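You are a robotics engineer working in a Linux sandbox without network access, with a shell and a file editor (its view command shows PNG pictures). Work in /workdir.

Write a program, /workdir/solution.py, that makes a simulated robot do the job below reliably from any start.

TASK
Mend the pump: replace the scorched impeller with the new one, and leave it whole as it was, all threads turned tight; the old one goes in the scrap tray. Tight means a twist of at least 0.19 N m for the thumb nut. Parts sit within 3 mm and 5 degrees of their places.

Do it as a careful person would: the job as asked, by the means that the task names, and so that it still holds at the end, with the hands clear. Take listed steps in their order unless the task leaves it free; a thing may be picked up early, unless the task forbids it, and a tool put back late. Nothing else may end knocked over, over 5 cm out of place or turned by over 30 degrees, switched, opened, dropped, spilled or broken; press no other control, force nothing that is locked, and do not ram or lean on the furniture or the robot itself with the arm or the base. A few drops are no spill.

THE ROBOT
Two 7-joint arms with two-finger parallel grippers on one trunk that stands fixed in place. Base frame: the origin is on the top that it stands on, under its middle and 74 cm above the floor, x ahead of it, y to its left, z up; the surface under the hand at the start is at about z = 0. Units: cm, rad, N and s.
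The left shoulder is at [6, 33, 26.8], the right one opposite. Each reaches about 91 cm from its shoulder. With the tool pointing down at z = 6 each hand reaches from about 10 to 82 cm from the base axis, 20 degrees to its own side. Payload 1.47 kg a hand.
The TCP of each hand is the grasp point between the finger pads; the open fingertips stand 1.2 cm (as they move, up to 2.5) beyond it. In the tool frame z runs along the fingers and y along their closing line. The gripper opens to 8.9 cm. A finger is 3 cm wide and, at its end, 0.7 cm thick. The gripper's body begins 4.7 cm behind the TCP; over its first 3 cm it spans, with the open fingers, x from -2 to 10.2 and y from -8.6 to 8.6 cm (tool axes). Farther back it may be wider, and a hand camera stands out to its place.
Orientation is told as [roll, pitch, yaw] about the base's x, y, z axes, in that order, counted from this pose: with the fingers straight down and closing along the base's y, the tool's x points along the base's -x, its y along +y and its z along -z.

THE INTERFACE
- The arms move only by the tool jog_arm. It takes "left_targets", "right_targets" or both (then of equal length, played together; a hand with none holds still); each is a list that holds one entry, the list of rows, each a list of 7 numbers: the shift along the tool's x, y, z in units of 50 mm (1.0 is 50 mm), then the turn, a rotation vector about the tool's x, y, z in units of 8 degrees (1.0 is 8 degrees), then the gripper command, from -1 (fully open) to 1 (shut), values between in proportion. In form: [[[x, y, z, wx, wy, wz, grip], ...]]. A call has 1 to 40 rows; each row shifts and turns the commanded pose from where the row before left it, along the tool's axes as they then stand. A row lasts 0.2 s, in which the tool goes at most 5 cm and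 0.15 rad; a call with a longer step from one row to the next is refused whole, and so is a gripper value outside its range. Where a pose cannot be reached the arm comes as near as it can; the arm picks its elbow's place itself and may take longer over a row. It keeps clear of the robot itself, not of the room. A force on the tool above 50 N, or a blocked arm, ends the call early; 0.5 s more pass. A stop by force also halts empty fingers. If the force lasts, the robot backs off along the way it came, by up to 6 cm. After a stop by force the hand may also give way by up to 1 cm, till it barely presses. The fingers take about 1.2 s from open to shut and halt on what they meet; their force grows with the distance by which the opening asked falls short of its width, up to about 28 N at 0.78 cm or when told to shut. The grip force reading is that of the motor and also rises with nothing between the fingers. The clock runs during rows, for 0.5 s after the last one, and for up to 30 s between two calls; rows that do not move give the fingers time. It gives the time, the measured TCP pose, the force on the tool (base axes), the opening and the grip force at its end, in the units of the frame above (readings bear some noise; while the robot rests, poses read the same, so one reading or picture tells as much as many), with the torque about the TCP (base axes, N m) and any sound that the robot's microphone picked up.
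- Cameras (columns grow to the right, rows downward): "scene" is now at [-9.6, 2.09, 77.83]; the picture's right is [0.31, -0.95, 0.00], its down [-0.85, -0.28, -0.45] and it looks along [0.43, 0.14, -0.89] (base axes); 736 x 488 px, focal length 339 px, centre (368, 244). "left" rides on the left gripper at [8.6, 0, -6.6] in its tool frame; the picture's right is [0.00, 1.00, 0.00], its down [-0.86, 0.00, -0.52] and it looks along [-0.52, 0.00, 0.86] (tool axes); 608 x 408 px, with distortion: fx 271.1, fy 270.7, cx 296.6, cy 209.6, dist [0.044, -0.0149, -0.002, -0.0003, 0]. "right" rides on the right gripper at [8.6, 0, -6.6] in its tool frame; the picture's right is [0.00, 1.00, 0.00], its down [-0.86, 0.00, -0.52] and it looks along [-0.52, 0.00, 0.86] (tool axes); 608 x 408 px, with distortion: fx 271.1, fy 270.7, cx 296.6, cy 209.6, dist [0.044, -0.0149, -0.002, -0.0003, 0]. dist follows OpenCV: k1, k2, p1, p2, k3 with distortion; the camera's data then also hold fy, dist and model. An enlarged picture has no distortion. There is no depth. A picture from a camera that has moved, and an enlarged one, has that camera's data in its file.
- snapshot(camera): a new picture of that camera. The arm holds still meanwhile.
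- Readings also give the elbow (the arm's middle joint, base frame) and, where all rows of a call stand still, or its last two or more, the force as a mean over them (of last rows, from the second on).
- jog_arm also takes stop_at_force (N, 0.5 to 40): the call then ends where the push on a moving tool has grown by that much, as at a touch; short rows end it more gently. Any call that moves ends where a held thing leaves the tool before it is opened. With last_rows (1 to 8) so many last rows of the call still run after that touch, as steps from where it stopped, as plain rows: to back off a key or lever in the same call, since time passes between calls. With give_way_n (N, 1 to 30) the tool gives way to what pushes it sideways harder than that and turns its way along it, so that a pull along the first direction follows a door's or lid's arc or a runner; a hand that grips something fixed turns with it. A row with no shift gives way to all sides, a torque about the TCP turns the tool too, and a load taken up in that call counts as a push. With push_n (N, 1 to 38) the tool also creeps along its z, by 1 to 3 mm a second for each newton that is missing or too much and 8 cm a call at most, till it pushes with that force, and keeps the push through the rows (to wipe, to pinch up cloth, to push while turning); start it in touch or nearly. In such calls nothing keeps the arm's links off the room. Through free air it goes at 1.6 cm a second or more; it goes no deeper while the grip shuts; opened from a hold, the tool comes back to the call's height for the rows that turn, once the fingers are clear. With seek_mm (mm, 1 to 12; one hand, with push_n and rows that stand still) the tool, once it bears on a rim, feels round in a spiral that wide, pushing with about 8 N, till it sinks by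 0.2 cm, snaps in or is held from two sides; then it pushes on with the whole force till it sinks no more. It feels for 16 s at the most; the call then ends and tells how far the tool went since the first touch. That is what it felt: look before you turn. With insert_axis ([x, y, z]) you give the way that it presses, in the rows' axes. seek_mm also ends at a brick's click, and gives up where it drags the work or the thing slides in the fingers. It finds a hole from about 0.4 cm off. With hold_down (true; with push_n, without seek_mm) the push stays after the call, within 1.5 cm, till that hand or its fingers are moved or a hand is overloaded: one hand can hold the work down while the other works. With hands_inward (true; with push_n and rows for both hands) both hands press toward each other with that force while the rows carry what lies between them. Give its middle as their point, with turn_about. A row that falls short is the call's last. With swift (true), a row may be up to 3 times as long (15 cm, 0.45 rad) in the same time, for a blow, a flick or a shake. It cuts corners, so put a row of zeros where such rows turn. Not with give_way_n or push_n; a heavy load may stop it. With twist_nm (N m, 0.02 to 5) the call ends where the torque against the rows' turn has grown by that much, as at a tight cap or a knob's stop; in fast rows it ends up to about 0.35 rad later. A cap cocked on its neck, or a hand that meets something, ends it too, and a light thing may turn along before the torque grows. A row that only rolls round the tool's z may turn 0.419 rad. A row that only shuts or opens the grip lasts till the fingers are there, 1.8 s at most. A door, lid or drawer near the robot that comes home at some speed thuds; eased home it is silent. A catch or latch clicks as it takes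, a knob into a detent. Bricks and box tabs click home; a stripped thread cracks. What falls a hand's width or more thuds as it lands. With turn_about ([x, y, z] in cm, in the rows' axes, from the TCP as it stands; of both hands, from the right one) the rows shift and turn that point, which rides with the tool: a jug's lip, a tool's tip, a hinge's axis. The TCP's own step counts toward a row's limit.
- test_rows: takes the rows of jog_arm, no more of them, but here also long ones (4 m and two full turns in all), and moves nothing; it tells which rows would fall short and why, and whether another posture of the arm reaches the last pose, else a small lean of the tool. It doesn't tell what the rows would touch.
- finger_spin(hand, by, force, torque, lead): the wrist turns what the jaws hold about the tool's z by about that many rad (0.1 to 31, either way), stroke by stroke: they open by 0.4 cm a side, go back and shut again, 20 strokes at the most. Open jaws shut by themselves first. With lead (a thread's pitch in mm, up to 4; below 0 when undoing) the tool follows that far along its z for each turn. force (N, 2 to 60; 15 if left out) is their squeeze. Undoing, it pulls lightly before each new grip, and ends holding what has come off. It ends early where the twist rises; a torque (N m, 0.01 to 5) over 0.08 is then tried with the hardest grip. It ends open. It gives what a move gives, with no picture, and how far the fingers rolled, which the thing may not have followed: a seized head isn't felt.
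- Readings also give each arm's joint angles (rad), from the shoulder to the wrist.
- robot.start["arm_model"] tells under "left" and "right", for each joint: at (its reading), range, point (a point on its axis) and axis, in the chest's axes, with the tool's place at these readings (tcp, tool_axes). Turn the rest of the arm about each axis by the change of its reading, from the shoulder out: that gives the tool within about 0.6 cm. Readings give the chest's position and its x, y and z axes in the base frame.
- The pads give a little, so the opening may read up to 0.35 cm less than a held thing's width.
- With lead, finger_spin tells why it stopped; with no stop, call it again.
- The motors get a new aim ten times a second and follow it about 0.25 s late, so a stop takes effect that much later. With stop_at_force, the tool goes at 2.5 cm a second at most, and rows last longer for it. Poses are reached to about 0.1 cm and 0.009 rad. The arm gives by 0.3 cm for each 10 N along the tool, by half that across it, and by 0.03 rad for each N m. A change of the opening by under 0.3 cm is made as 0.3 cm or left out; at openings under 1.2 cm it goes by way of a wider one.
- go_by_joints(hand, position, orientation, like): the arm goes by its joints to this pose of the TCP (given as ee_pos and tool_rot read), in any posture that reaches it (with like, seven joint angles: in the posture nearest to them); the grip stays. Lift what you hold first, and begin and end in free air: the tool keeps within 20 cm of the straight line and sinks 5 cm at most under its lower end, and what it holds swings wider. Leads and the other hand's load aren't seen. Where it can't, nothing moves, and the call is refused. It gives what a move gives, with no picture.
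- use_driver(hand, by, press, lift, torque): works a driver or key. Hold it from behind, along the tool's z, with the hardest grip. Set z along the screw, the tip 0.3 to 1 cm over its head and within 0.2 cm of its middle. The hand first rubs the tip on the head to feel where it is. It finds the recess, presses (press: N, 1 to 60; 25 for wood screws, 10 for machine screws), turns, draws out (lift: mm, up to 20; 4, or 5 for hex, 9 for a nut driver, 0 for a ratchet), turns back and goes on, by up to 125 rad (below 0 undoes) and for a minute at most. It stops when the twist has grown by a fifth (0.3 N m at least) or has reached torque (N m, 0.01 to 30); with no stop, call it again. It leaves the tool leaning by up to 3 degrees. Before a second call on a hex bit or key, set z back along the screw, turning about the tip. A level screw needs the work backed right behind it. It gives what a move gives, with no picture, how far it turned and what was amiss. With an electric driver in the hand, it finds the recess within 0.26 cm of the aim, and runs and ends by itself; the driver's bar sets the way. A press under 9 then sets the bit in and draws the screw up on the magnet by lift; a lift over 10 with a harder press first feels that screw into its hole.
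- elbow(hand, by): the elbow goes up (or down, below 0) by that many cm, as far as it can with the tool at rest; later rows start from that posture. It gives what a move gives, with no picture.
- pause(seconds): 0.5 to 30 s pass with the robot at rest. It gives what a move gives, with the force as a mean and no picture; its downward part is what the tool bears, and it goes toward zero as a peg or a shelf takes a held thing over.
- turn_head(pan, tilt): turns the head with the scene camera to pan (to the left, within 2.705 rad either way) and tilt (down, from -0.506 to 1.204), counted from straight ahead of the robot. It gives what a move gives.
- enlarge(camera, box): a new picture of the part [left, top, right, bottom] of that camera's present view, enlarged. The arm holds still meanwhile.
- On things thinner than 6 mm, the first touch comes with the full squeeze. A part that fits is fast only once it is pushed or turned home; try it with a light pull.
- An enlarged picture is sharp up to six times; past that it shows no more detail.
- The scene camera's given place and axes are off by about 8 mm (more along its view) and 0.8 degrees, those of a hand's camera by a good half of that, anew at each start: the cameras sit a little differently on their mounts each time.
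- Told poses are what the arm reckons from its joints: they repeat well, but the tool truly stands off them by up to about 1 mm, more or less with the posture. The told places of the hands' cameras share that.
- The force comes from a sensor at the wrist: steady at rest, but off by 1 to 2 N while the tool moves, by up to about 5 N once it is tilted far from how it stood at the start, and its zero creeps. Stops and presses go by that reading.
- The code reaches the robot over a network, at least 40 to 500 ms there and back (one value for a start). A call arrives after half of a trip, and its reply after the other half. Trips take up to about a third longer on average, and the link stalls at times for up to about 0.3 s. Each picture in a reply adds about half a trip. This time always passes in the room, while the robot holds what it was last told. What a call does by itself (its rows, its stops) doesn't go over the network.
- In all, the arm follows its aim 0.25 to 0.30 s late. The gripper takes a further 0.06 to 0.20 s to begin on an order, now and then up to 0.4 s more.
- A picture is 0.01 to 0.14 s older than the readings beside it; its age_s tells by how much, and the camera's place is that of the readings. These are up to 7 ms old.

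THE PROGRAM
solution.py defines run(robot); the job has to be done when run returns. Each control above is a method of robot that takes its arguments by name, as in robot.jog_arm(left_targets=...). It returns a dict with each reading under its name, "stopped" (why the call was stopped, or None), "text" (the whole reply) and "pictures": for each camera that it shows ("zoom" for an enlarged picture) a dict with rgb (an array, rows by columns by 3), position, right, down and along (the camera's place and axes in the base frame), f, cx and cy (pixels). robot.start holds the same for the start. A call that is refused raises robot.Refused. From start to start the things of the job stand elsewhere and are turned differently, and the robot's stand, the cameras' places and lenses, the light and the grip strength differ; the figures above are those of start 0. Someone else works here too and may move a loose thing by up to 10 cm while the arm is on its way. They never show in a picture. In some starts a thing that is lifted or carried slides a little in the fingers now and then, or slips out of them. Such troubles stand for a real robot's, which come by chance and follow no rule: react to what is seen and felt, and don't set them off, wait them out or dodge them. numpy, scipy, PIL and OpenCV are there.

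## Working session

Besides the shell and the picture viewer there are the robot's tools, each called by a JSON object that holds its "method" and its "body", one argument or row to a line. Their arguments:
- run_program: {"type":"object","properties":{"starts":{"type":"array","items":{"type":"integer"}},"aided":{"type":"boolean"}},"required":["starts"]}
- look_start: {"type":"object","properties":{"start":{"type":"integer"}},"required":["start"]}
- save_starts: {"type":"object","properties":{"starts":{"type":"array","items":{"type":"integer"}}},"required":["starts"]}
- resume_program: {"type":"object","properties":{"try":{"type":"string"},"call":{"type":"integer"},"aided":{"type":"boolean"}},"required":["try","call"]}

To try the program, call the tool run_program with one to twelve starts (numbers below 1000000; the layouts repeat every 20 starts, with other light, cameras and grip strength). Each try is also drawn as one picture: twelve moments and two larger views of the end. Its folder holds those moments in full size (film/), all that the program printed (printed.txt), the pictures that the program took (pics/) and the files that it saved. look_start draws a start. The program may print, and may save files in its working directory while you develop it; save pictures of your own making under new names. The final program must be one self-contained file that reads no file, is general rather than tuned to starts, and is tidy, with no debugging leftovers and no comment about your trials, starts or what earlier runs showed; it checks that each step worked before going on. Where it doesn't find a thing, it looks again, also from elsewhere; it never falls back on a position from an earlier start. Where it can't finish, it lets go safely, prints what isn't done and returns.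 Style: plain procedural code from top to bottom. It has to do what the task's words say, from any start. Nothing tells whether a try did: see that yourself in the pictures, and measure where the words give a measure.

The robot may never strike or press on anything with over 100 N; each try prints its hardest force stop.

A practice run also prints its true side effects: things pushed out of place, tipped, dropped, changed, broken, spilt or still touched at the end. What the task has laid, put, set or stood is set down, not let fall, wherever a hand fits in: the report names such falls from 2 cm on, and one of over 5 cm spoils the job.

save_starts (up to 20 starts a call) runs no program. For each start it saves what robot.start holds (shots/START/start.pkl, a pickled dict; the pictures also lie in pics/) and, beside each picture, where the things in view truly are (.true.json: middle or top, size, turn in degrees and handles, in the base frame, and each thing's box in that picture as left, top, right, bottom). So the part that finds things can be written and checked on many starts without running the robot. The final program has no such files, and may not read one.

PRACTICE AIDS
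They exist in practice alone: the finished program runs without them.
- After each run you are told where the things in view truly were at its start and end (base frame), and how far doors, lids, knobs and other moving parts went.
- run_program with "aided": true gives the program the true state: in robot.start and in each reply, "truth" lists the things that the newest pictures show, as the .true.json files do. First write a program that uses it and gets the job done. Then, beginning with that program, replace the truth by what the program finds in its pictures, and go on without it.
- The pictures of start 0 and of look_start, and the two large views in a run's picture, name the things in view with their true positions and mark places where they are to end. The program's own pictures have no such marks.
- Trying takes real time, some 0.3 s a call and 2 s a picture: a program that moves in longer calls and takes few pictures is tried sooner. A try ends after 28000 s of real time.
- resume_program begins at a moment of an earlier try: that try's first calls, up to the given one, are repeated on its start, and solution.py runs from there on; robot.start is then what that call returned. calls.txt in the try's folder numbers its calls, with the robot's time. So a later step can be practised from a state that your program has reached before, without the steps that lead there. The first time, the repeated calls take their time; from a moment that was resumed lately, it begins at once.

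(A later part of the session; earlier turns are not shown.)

```bash
cd /workdir; ls; ls dev dev/src runs; wc -l dev/src/*; cat dev/src/10_head.py dev/src/20_motion.py
```

```text
dev
pics
runs
shots
solution.py
start0
dev:
e1.py
e10.py
e11.py
e12.py
e2.py
e3.py
e4.py
e5.py
e6.py
e7.py
e8.py
e9.py
lib.py
mk.sh
mkdev.sh
mont.py
off.py
offl.py
resume.sh
src
tail.py
x1.py

dev/src:
10_head.py
20_motion.py
30_vision.py
40_room.py
50_parts.py
60_pump.py
70_run.py

runs:
002_start4
003_start2
004_start2
005_start2
006_start2
007_start2
008_start2
009_start2
010_start2
011_start2
012_start3
013_start3
014_start3
015_start20
015_start21
015_start23
015_start24
015_start25
015_start27
015_start28
015_start33
015_start34
015_start38
016_start102
016_start103
016_start104
016_start106
016_start107
016_start108
016_start110
016_start114
016_start115
016_start116
016_start117
016_start119
017_start106
018_start102
018_start103
018_start104
018_start107
018_start108
018_start110
018_start114
018_start115
018_start116
018_start117
018_start119
019_start122
020_start122
020_start124
021_start124
   61 dev/src/10_head.py
  145 dev/src/20_motion.py
  252 dev/src/30_vision.py
  123 dev/src/40_room.py
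  160 dev/src/50_parts.py
  349 dev/src/60_pump.py
   73 dev/src/70_run.py
 1163 total
"""Replaces the pump's scorched impeller with the new one. Units: cm, degrees, N and N m."""
import math
from types import SimpleNamespace

import cv2
import numpy as np
from scipy.ndimage import (binary_closing, binary_fill_holes, binary_opening,
                           distance_transform_edt, label, maximum_filter)
from scipy.optimize import least_squares
from scipy.spatial.transform import Rotation

HANDS = ("right", "left")
FINGERS_DOWN = np.diag([-1.0, 1.0, -1.0])
FULL_OPENING = 8.9
TRAVEL_HEIGHT = 23.0
MAX_SWING = 160
REST = {"left": ([-48.0, 35.0, 42.0], -100.0), "right": ([38.0, -33.0, 38.0], -90.0)}
LOOKOUTS = [("right", [26.0, -8.0, 33.0]), ("right", [24.0, 16.0, 33.0]),
            ("left", [28.0, 46.0, 36.0]), ("left", [32.0, 26.0, 36.0])]
LEFT_REST_JOINTS = [-3.0, 0.33, 0.0, 1.07, 0.0, 1.75, -1.75]

STUD_RADIUS = 5.2
PUMP_RADIUS, PUMP_HEIGHT = 7.3, 13.7
TRAY_RADIUS, TRAY_HEIGHT, TRAY_FLOOR = 8.0, 2.5, 0.4
THREAD_PITCH, THREAD_START = 0.08, 10.2
TIGHT, TIGHT_ENOUGH = 0.28, 0.22

# Heights count from a part's underside. rings: (radius, height) of its round edges.
# grasp: the TCP's height to hold it. seat, rim: its underside's height in the pump,
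# and where it would land if it missed its shaft or studs.
KINDS = {
    "nut": SimpleNamespace(
        rings=[(1.17, 3.3)], colour="gold", radius=1.25, reach=1.25, height=3.3,
        grasp=4.6, width=2.5, opening=3.7, seat=9.6, rim=10.8),
    "cover": SimpleNamespace(
        rings=[(1.09, 4.7), (1.35, 4.7), (3.10, 2.02), (3.40, 1.67)], colour="grey", radius=3.4,
        reach=7.3, height=4.7, grasp=5.1, width=2.8, opening=4.5, seat=9.0, rim=10.8),
    "bush": SimpleNamespace(
        rings=[(0.34, 1.02), (0.90, 1.02)], colour="black", radius=0.9, reach=0.9, height=1.0,
        grasp=2.75, width=1.7, opening=3.2, seat=10.28, rim=11.8),
    "new impeller": SimpleNamespace(
        rings=[(0.34, 3.72), (0.78, 3.72), (2.48, 2.8)], colour="grey", radius=2.5, reach=2.5,
        height=3.7, grasp=4.8, width=4.9, opening=6.2, seat=6.55, rim=11.8),
    "old impeller": SimpleNamespace(
        rings=[(0.34, 3.72), (0.78, 3.72), (2.48, 2.8)], colour="brown", radius=2.5, reach=2.5,
        height=3.7, grasp=4.87, width=4.9, opening=6.2, seat=6.55, rim=11.8),
}

# Shifts along the tool's x and y at which a part that has landed on its shaft or stud is tried again.
FEEL_AROUND = [(0, 0), (0.12, 0), (-0.12, 0), (0, 0.12), (0, -0.12), (0.24, 0), (-0.24, 0),
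               (0.14, 0.14), (-0.14, -0.14), (0.14, -0.14), (-0.14, 0.14)]

CELL = 0.25
BENCH = np.stack(np.meshgrid(np.arange(-10, 62, CELL), np.arange(-35, 70, CELL), [0.0],
                             indexing="ij"), -1)[:, :, 0]


class Unfinished(Exception):
    """A step could not be done."""


# ---------------------------------------------------------------- moving the arms

def call(job, control, **arguments):
    reply = getattr(job.robot, control)(**arguments)
    job.now.update(reply)
    return reply


def wrap(angle):
    return (angle + 180) % 360 - 180


def heading(yaw):
    return np.array([math.cos(math.radians(yaw)), math.sin(math.radians(yaw)), 0.0])


def at_height(point, z):
    return np.array([point[0], point[1], z], float)


def tool_axes(yaw, lean=0.0):
    """The hand's camera lies opposite to heading(yaw); a positive lean lifts it."""
    return Rotation.from_euler("yz", [lean, yaw], degrees=True).as_matrix() @ FINGERS_DOWN


def tool_angles(axes):
    """Yaw and lean, read off the closing line so that they hold at any lean."""
    yaw = math.degrees(math.atan2(-axes[0, 1], axes[1, 1]))
    return yaw, math.degrees(math.atan2(-axes[:, 2] @ heading(yaw), -axes[2, 2]))


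def measured_pose(job, hand):
    turn = Rotation.from_euler("xyz", job.now[hand + "_tool_rot"]).as_matrix()
    return np.array(job.now[hand + "_ee_pos"], float), turn @ FINGERS_DOWN


def polar(job, hand, point):
    """Distance and bearing of a point from the hand's shoulder."""
    x, y = np.asarray(point)[:2] - job.shoulder[hand]
    return math.hypot(x, y), math.degrees(math.atan2(y, x))


def swing_at(job, hand, point, yaw):
    """How far the wrist is rolled from the middle of its range at this point and yaw."""
    return wrap(yaw - polar(job, hand, point)[1] + 180)


def present_swing(job, hand):
    place, axes = job.aim[hand]
    swing = swing_at(job, hand, place, tool_angles(axes)[0])
    joint = math.degrees(job.now[hand + "_joint angles"][6]) * job.wrist_sense[hand]
    return joint + wrap(swing - joint)


def grip_command(opening):
    return float(np.clip(1 - 2 * opening / FULL_OPENING, -1, 1))


def rows_through(job, hand, poses, step=4.0, turn=0.14):
    """Rows that lead from the commanded pose through the given poses."""
    place, axes = job.aim[hand]
    grip = grip_command(job.opening[hand])
    rows = []
    for next_place, next_axes in poses:
        shift = next_place - place
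        rotation = Rotation.from_matrix(axes.T @ next_axes).as_rotvec()
        count = math.ceil(max(np.linalg.norm(shift) / step, np.linalg.norm(rotation) / turn, 1e-6))
        for _ in range(count):
            row = [*(axes.T @ shift / count / 5), *(np.degrees(rotation) / count / 8), grip]
            rows.append([float(value) for value in row])
            axes = axes @ Rotation.from_rotvec(rotation / count).as_matrix()
        place = next_place
    return rows


def jog(job, hand, rows, **options):
    """Plays rows and keeps track of the commanded pose. Gives the reason of a stop, or None."""
    for first in range(0, len(rows), 40):
        batch = rows[first:first + 40]
        stopped = call(job, "jog_arm", **{hand + "_targets": [batch]}, **options)["stopped"]
        place, axes = job.aim[hand]
        for row in batch:
            place = place + axes @ row[:3] * 5
            axes = axes @ Rotation.from_rotvec(np.array(row[3:6]) * 8, degrees=True).as_matrix()
        job.aim[hand] = place, axes
        if not stopped and np.linalg.norm(measured_pose(job, hand)[0] - place) > 0.8:
            stopped = "the arm fell short"
        if stopped:
            job.aim[hand] = measured_pose(job, hand)
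            return stopped
    return None


def still_rows(job, hand, count):
    return [[0, 0, 0, 0, 0, 0, grip_command(job.opening[hand])]] * count


def roll_rows(job, hand, angle):
    """Rows that roll the tool by that many degrees, clockwise as seen from above."""
    count = math.ceil(abs(angle) / 23.5)
    return [[0, 0, 0, 0, 0, angle / count / 8, grip_command(job.opening[hand])] for _ in range(count)]


def set_fingers(job, hand, opening):
    job.opening[hand] = opening
    jog(job, hand, still_rows(job, hand, 1))
    return job.now[hand + "_width"]


def move(job, hand, place, axes=None, step=4.0, **options):
    """Moves in a straight line."""
    start, place = job.aim[hand][0], np.asarray(place, float)
    axes = job.aim[hand][1] if axes is None else axes
    stopped = jog(job, hand, rows_through(job, hand, [(place, axes)], step), **options)
    if stopped and "row's line" in stopped:
        way = (place - start) / np.linalg.norm(place - start)
        job.aim[hand] = start + way * (way @ (job.aim[hand][0] - start)), axes
    return stopped


def route(job, hand, place, yaw, lean=0.0, height=TRAVEL_HEIGHT):
    """Poses that lead up, round the shoulder without unwinding the wrist too far, and down."""
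    start, axes = job.aim[hand]
    ends = np.array([[*polar(job, hand, start), max(start[2], height),
                      present_swing(job, hand), tool_angles(axes)[1]],
                     [*polar(job, hand, place), max(place[2], height),
                      swing_at(job, hand, place, yaw), lean]])
    change = np.abs(ends[1] - ends[0])
    count = math.ceil(max(change[1] / 15, change[3] / 48, 1))
    poses = [(at_height(start, ends[0, 2]), axes)]
    for radius, bearing, z, swing, tilt in np.linspace(*ends, count + 1)[1:]:
        point = at_height(job.shoulder[hand], z) + radius * heading(bearing)
        poses.append((point, tool_axes(swing + bearing - 180, tilt)))
    return poses + [(np.asarray(place, float), tool_axes(yaw, lean))]


def can_reach(job, hand, poses):
    rows = rows_through(job, hand, poses, step=100, turn=2)
    return hand + " hand would fall short" not in job.robot.test_rows(**{hand + "_targets": [rows]})


def travel(job, hand, place, yaw, lean=0.0, height=TRAVEL_HEIGHT):
    return jog(job, hand, rows_through(job, hand, route(job, hand, place, yaw, lean, height)))
```

```bash
cd /workdir; cat dev/src/30_vision.py dev/src/40_room.py
```

```text
# ---------------------------------------------------------------- pictures

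def make_view(camera, picture):
    return SimpleNamespace(
        camera=camera, rgb=np.asarray(picture["rgb"], np.float32), origin=np.array(picture["position"], float),
        axes=np.array([picture["right"], picture["down"], picture["along"]], float).T,
        f=picture["f"], centre=np.array([picture["cx"], picture["cy"]]) - 0.5)


def project(view, mount, points):
    """Pixels of points; mount corrects the camera's given place and axes."""
    axes = view.axes @ Rotation.from_rotvec(mount[3:6]).as_matrix()
    local = (points - view.origin - view.axes @ mount[:3]) @ axes
    return view.centre + view.f * local[..., :2] / np.maximum(local[..., 2:], 0.01)


def look(job, camera, point=None, span=None):
    """An undistorted picture: of span cm round a point, or of all that the camera sees."""
    whole = SimpleNamespace(**vars(job.first_view[camera]))
    size = np.array(whole.rgb.shape[1::-1])
    box = np.array([[0, 0], size])
    if point is not None:
        if camera in HANDS:
            (place, axes), (first_place, first_axes) = measured_pose(job, camera), job.first_pose[camera]
            whole.origin = place + axes @ first_axes.T @ (whole.origin - first_place)
            whole.axes = axes @ first_axes.T @ whole.axes
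        depth = max((point - whole.origin) @ whole.axes[:, 2], 1.0)
        half = size / 2 * np.clip(whole.f * span / depth / size[1], 1 / 6, 1)
        middle = np.clip(project(whole, job.mount[camera], point), half, size - half)
        box = np.array([middle - half, middle + half])
    reply = call(job, "enlarge", camera=camera, box=[int(round(edge)) for edge in box.ravel()])
    return make_view(camera, reply["pictures"]["zoom"])


def sample(image, pixels, outside=0.0):
    grid = np.clip(pixels, -9, 9999).astype(np.float32).reshape(len(pixels), -1, 2)
    values = cv2.remap(image, grid[..., 0], grid[..., 1], cv2.INTER_LINEAR, borderValue=[outside] * 4)
    return values.reshape(pixels.shape[:-1] + image.shape[2:])


def tones(view):
    """Redness, yellowness and brightness, as logarithms."""
    red, green, blue = cv2.split(np.log(cv2.GaussianBlur(view.rgb, (0, 0), 0.8) + 4))
    return cv2.merge([red - green, green - blue, green])


def learn_wood(job, view):
    """The bench top's colour is this camera's standard for all other colours."""
    seen = sample(tones(view), project(view, job.mount[view.camera], BENCH[80:190:2, ::2]), np.nan)
    seen = seen[np.isfinite(seen).all(-1)]
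    warm = seen[(seen[:, 1] > np.percentile(seen[:, 1], 80) - 0.15)]
    job.wood[view.camera] = np.median(warm, axis=0)


def colours(job, view, points):
    """For each colour, where the view shows it at these points."""
    seen = sample(tones(view), project(view, job.mount[view.camera], points), np.nan)
    red, yellow, light = np.moveaxis(seen - job.wood[view.camera], -1, 0)
    return {"wood": (np.abs(red) < 0.09) & (yellow > -0.15) & (yellow < 0.22) & (light > -1.2),
            "grey": (yellow < -0.13) & (red < 0.03) & (light > -0.9),
            "black": (yellow < -0.1) & (red < 0.03) & (light < 0),
            "brown": (red > 0.09) & (yellow < 0.35),
            "gold": yellow > 0.35}


def disc(radius):
    steps = np.arange(-int(radius / CELL), int(radius / CELL) + 1) * CELL
    return np.hypot(*np.meshgrid(steps, steps)) <= radius


def disc_mean(mask, radius):
    return cv2.filter2D(mask.astype(np.float32), -1, disc(radius) / disc(radius).sum())


def colour_share(job, view, colour, middle, radius):
    """How much of a level disc shows that colour."""
    points = ring_points([(*middle, radius * share) for share in (0.4, 0.7, 1.0)], 24)
    return colours(job, view, points)[colour].mean()


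def patch_scores(mask, radius):
    """How well each cell lies in a round patch of that radius with none of the like around it."""
    inner, outer = radius + 0.8, radius + 2.0
    around = (disc_mean(mask, outer) * outer ** 2 - disc_mean(mask, inner) * inner ** 2) / (outer ** 2 - inner ** 2)
    return disc_mean(mask, radius * 0.85) - 1.3 * around


def spot_part(job, view, kind, ground="wood"):
    """Places on the bench where a patch has this kind's colour and size, the likeliest first."""
    seen = colours(job, view, BENCH + [0, 0, kind.height * 0.7])
    scores = patch_scores(seen[kind.colour], kind.radius)
    scores *= np.minimum(3 * disc_mean(seen[ground], kind.radius + 2), 1)
    scores = cv2.GaussianBlur(scores, (0, 0), 1.5)
    cells = np.argwhere((scores == maximum_filter(scores, 13)) & (scores > 0.35))
    return [BENCH[i, j] for i, j in sorted(cells, key=lambda cell: -scores[tuple(cell)])]


def spot_pump(job, view):
    """Middle and yaw of the likeliest triangle of brass knobs, or None."""
    knobs = patch_scores(colours(job, view, BENCH + [0, 0, 12.9])["gold"], 1.25)
    knobs = maximum_filter(disc_mean(knobs, 0.5), 3)
    best, found = 0.0, None
    for yaw in range(0, 120, 4):
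        shifts = [np.rint(-STUD_RADIUS / CELL * heading(yaw + turn)[:2]).astype(int) for turn in (0, 120, 240)]
        three = np.array([np.roll(knobs, shift, (0, 1)) for shift in shifts])
        scores = cv2.GaussianBlur((three.mean(0) + three.min(0) - np.maximum(knobs, 0)) / 2, (0, 0), 1)
        if scores.max() > max(best, 0.35):
            best, found = scores.max(), (BENCH.reshape(-1, 3)[scores.argmax()], yaw)
    return found


def spot_tray(job, view):
    """Middle and yaw of the yellow tray, or None unless the view shows nearly all of it."""
    mask = colours(job, view, BENCH + [0, 0, 2.0])["gold"]
    mask = binary_opening(binary_fill_holes(binary_closing(mask, disc(0.4))), disc(1.6))
    patches, count = label(mask)
    for index in range(1, count + 1):
        cells = np.argwhere(patches == index).astype(np.float32)
        middle, sides, angle = cv2.minAreaRect(cells)
        short, long = sorted(np.array(sides) * CELL)
        if 9.5 < short < 13.5 and 11.5 < long < 16 and len(cells) > 0.75 * sides[0] * sides[1]:
            return BENCH[0, 0] + at_height(middle, 0) * CELL, angle
    return None


# ---------------------------------------------------------------- fitting round edges

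def ring_points(rings, count=48):
    """Points (ring, point, xyz) on level rings given as (x, y, z, radius)."""
    angles = np.linspace(0, 2 * np.pi, count, endpoint=False)
    circle = np.stack([np.cos(angles), np.sin(angles), 0 * angles], -1)
    rings = np.array(rings, float)
    return rings[:, None, :3] + rings[:, None, 3:] * circle


def part_points(kind, studs=()):
    """A part's round edges about its underside's middle; with studs, the cover's holes as well."""
    holes = [(*stud[:2], 0.5, 0.38) for stud in studs]
    return ring_points([(0, 0, z, radius) for radius, z in kind.rings] + holes)


def pump_points(stud_angles):
    nut, cover = KINDS["nut"], KINDS["cover"]
    knobs = [part_points(nut) + at_height(STUD_RADIUS * heading(angle), nut.seat) for angle in stud_angles]
    return np.concatenate([part_points(cover) + [0, 0, cover.seat]] + knobs)


def posed(points, pose):
    """pose: x, y, z and yaw."""
    return points @ Rotation.from_euler("z", pose[3], degrees=True).as_matrix().T + pose[:3]


def normals(pixels):
    along = np.roll(pixels, -1, -2) - np.roll(pixels, 1, -2)
    return along[..., ::-1] * [1, -1] / np.maximum(np.linalg.norm(along, axis=-1, keepdims=True), 1e-6)


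def pixels_per_cm(view, point):
    return view.f / ((point - view.origin) @ view.axes[:, 2])


def best_match(view, mount, points, pose, reach, heights=(0,), yaws=(0,)):
    """The pose, within reach of the given one, at which most of the rings lie along edges."""
    scale = pixels_per_cm(view, pose[:3] + points[0].mean(0))
    step = max(reach / 22, 1.5 / scale)
    smooth = cv2.GaussianBlur(np.sqrt(view.rgb), (0, 0), 0.6 * step * scale)
    slopes = [cv2.Sobel(smooth, cv2.CV_32F, *order) * step * scale / 8 for order in ((1, 0), (0, 1))]
    steps = np.arange(-reach, reach + step / 2, step)
    shifts = np.array([(x, y, 0) for x in steps for y in steps if math.hypot(x, y) <= reach])
    best, found = -1.0, None
    for height in heights:
        for yaw in yaws:
            trial = pose + [0, 0, height, yaw]
            across = normals(project(view, mount, posed(points, trial)))[:, ::2, None, :]
            pixels = project(view, mount, posed(points[:, ::2], trial) + shifts[:, None, None])
            dx, dy = (sample(slope, pixels) for slope in slopes)
            on = np.linalg.norm(dx * across[..., 0] + dy * across[..., 1], axis=-1)
            off = np.linalg.norm(dy * across[..., 0] - dx * across[..., 1], axis=-1)
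            scores = (np.maximum(on - off, 0) / (on + off + 0.2)).mean((1, 2))
            if scores.max() > best:
                best, found = scores.max(), trial + [*shifts[scores.argmax()], 0]
    return found


def nearest_edges(view, pixels, window):
    """For each pixel of a ring: the strongest edge across it, its direction and whether there is one."""
    across = normals(pixels)
    offsets = np.arange(-window - 0.5, window + 0.51, 0.25)
    smooth = cv2.GaussianBlur(np.sqrt(view.rgb), (0, 0), 0.8)
    profile = sample(smooth, pixels[..., None, :] + across[..., None, :] * offsets[:, None], np.nan)
    slope = np.linalg.norm(profile[..., 4:, :] - profile[..., :-4, :], axis=-1)
    inside = np.isfinite(slope).all(-1)
    slope, offsets = np.nan_to_num(slope), offsets[2:-2]
    top, strength = slope.argmax(-1), slope.max(-1)
    weights = np.maximum(slope - 0.7 * strength[..., None], 0) * (np.abs(offsets - offsets[top][..., None]) < 1.6)
    shift = (weights * offsets).sum(-1) / (weights.sum(-1) + 1e-9)
    real = inside & (strength > 0.2) & (top > 0) & (top < len(offsets) - 1)
    return pixels + across * shift[..., None], across, real


def fit_edges(views, outline, values, spread, scale):
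    """Changes the values, each by about its spread at most, till outline(view, values) lies on
    the edges. Gives them with the share of the outline that then does."""
    first = np.array(values, float)
    for window in np.maximum(np.array([0.13, 0.1, 0.08]) * scale, [3, 2.5, 2]):
        edges = [nearest_edges(view, outline(view, values), window) for view in views]

        def misfit(change):
            gaps = [((outline(view, first + change * spread) - edge) * across).sum(-1)[real]
                    for view, (edge, across, real) in zip(views, edges)]
            softened = np.concatenate(gaps) / (window / 4)
            return np.concatenate([np.sign(softened) * np.sqrt(np.log1p(softened ** 2)), change])

        values = first + spread * least_squares(misfit, (values - first) / spread, max_nfev=12).x
    gaps = [np.abs(((outline(view, values) - edge) * across).sum(-1))
            for view, (edge, across, _) in zip(views, edges)]
    return values, np.mean([real & (gap < 0.6 * window) for gap, (_, _, real) in zip(gaps, edges)])


def fit_pose(job, view, points, pose, spread):
    mount = job.mount[view.camera]
    return fit_edges([view], lambda view, values: project(view, mount, posed(points, values)),
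                     pose, np.maximum(spread, 1e-6), pixels_per_cm(view, pose[:3] + points[0].mean(0)))


def fit_pump(job, views, middle, yaw):
    """Finds the pump's middle, its studs' angles and the hand camera's true mount, all at once."""
    angles = yaw + np.array([0.0, 120.0, 240.0])
    points = pump_points(angles)
    targets = []
    for view in views:
        pose = best_match(view, job.mount["right"], points[:4], np.array([*middle, 0]), 2.0, (-0.6, 0, 0.6))
        pose = fit_pose(job, view, points[:4], pose, [1, 1, 1, 0])[0]
        targets.append(project(view, job.mount["right"], posed(points[:4], pose)))

    def outline(view, values):
        return project(view, values[:6], pump_points(values[8:]) + at_height(values[6:8], 0))

    def misfit(change):
        gaps = [outline(view, first + change * spread)[:4] - target for view, target in zip(views, targets)]
        return np.concatenate([np.ravel(gaps) / 10, change])

    first = np.array([*job.mount["right"], *middle[:2], *angles])
    spread = np.array([0.3] * 3 + [0.006] * 3 + [1.0] * 2 + [5.0] * 3)
    values = first + spread * least_squares(misfit, 0 * first, loss="soft_l1", f_scale=0.3).x
    for index, angle in enumerate(angles):
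        knob = at_height(values[6:8], KINDS["nut"].seat) + STUD_RADIUS * heading(angle)
        knob = best_match(views[0], values[:6], part_points(KINDS["nut"]), np.array([*knob, 0]), 1.2)
        values[8 + index] = math.degrees(math.atan2(*(knob[:2] - values[6:8])[::-1]))
    return fit_edges(views, outline, values, spread, pixels_per_cm(views[-1], at_height(middle, 12)))


# ---------------------------------------------------------------- room on the bench

def apart(points, middle):
    return np.linalg.norm((np.asarray(points) - middle)[..., :2], axis=-1)


def obstacles(job, ignore=None):
    """(middle, radius, height) of the known things, but for the one ignored."""
    things = [job.pump, job.tray] + [part for part in job.parts if part.where == "bench"]
    return [(thing.place, thing.kind.reach, thing.kind.height)
            for thing in things if thing is not ignore and thing.place is not None]


def add_to_map(job, view):
    """Whatever isn't bare bench or a known thing counts as tall; job.room is the distance from it."""
    job.bare |= colours(job, view, BENCH)["wood"]
    for middle, radius, _ in obstacles(job):
        job.bare |= apart(BENCH, middle) < radius + 1.5
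    bare = disc_mean(job.bare, 0.8) > 0.5
    job.room = ((distance_transform_edt(bare) - distance_transform_edt(~bare)) * CELL).astype(np.float32)


def survey(job, camera):
    """A wide view, which also goes into the map."""
    view = look(job, camera, np.array([24.0, 14.0, 0.0]), 75) if camera == "scene" else look(job, camera)
    if camera not in job.wood:
        learn_wood(job, view)
    add_to_map(job, view)
    return view


def hand_points(opening):
    half = opening / 2
    corners = [(1.5, half, 2.5), (1.5, half + 1.2, 2.5), (2, half + 2.5, -0.5),
               (2, 0, -4.7), (2, 4.3, -4.7), (2, 8.6, -4.7), (4, 0, -7.7), (4, 5, -7.7)]
    body = [(x * a, y * b, z) for x, y, z in corners for a in (1, -1) for b in (1, -1)]
    return np.array(body + [(x, y, -4.7) for x in (6, 10.2) for y in (-3, 3)])


def clearance(job, place, axes, opening, ignore):
    """The least sideways gap between the hand at this pose and the things around it."""
    points = place + hand_points(opening) @ axes.T
    gaps = list(sample(job.room, (points - BENCH[0, 0])[:, 1::-1] / CELL))
    for middle, radius, height in obstacles(job, ignore):
        gaps += list(apart(points[points[:, 2] < height + 0.5], middle) - radius)
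    return min(gaps)


def grasp_place(kind, base, axes):
    """The TCP's place to hold a part that stands on base; the pads bear 1.5 cm beyond the TCP."""
    return base + [0, 0, kind.grasp - 1.5] - 1.5 * axes[:, 2]


def choose_yaw(job, hand, kind, stations, lean=0.0):
    """A yaw at which the hand has room and reach to hold this kind of part at every station,
    or None. A station is (base, thing to ignore, turn added to the yaw)."""
    distance, bearing = polar(job, hand, stations[0][0])
    options = []
    for swing in range(-150, 151, 15):
        yaw = swing + bearing - 180
        poses = [(base, ignore, tool_axes(yaw + turn, lean)) for base, ignore, turn in stations
                 if abs(swing_at(job, hand, base, yaw + turn)) <= MAX_SWING]
        if len(poses) == len(stations) and distance < 73 + lean / 3:
            gap = min(clearance(job, grasp_place(kind, base, axes), axes, kind.opening, ignore)
                      for base, ignore, axes in poses)
            options.append((min(gap, 3) - abs(swing - present_swing(job, hand)) / 400, yaw))
    for merit, yaw in sorted(options, reverse=True):
        if merit > -2.5 and all(
                can_reach(job, hand, route(job, hand, grasp_place(kind, base, tool_axes(yaw, lean)), yaw + turn, lean))
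                for base, _, turn in stations):
            return yaw
    return None


def free_spots(job, part, hands):
    """Places where the part may be set down and these hands can get at it, the best first."""
    bare = disc_mean(colours(job, survey(job, "scene"), BENCH)["wood"], 0.5) > 0.5
    gap = distance_transform_edt(np.pad(bare, 1))[1:-1, 1:-1] * CELL
    for middle, radius, _ in obstacles(job, part):
        gap = np.minimum(gap, apart(BENCH, middle) - radius)
    gap -= part.kind.reach
    headroom = np.minimum(job.room, apart(BENCH, job.pump.place) - PUMP_RADIUS)
    merit = 3 * np.minimum(gap, 4) + np.minimum(headroom, 8) - apart(BENCH, job.pump.place) / 5
    usable = (gap > 1) & (BENCH[..., 0] > 8) & (BENCH[..., 0] < 45)
    for hand in hands:
        usable &= np.abs(apart(BENCH, at_height(job.shoulder[hand], 0)) - 43) < 19
    spots = []
    while usable.any() and len(spots) < 8:
        spots.append(BENCH[usable][merit[usable].argmax()])
        usable &= apart(BENCH, spots[-1]) > 4
    return spots


def rest(job, hand):
    """Moves an arm out of the other's way. The left one turns its shoulder off the bench, too."""
    place, yaw = REST[hand]
    if np.linalg.norm(job.aim[hand][0] - place) > 2:
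        travel(job, hand, place, yaw, height=place[2] if hand == "left" else TRAVEL_HEIGHT)
        if hand == "left":
            call(job, "go_by_joints", hand=hand, position=job.now["left_ee_pos"],
                 orientation=job.now["left_tool_rot"], like=LEFT_REST_JOINTS)
            job.aim[hand] = measured_pose(job, hand)


def make_way_for(job, hand):
    rest(job, "left" if hand == "right" else "right")


def views_around(job):
    """Wide views from one place after another, for as long as the caller goes on looking."""
    yield survey(job, "scene")
    for hand, place in LOOKOUTS:
        make_way_for(job, hand)
        for swing in (140, -140):
            poses = route(job, hand, place, swing + polar(job, hand, place)[1] - 180)
            if can_reach(job, hand, poses):
                jog(job, hand, rows_through(job, hand, poses))
                yield survey(job, hand)
    for hand in HANDS:
        rest(job, hand)
    yield survey(job, "scene")
```

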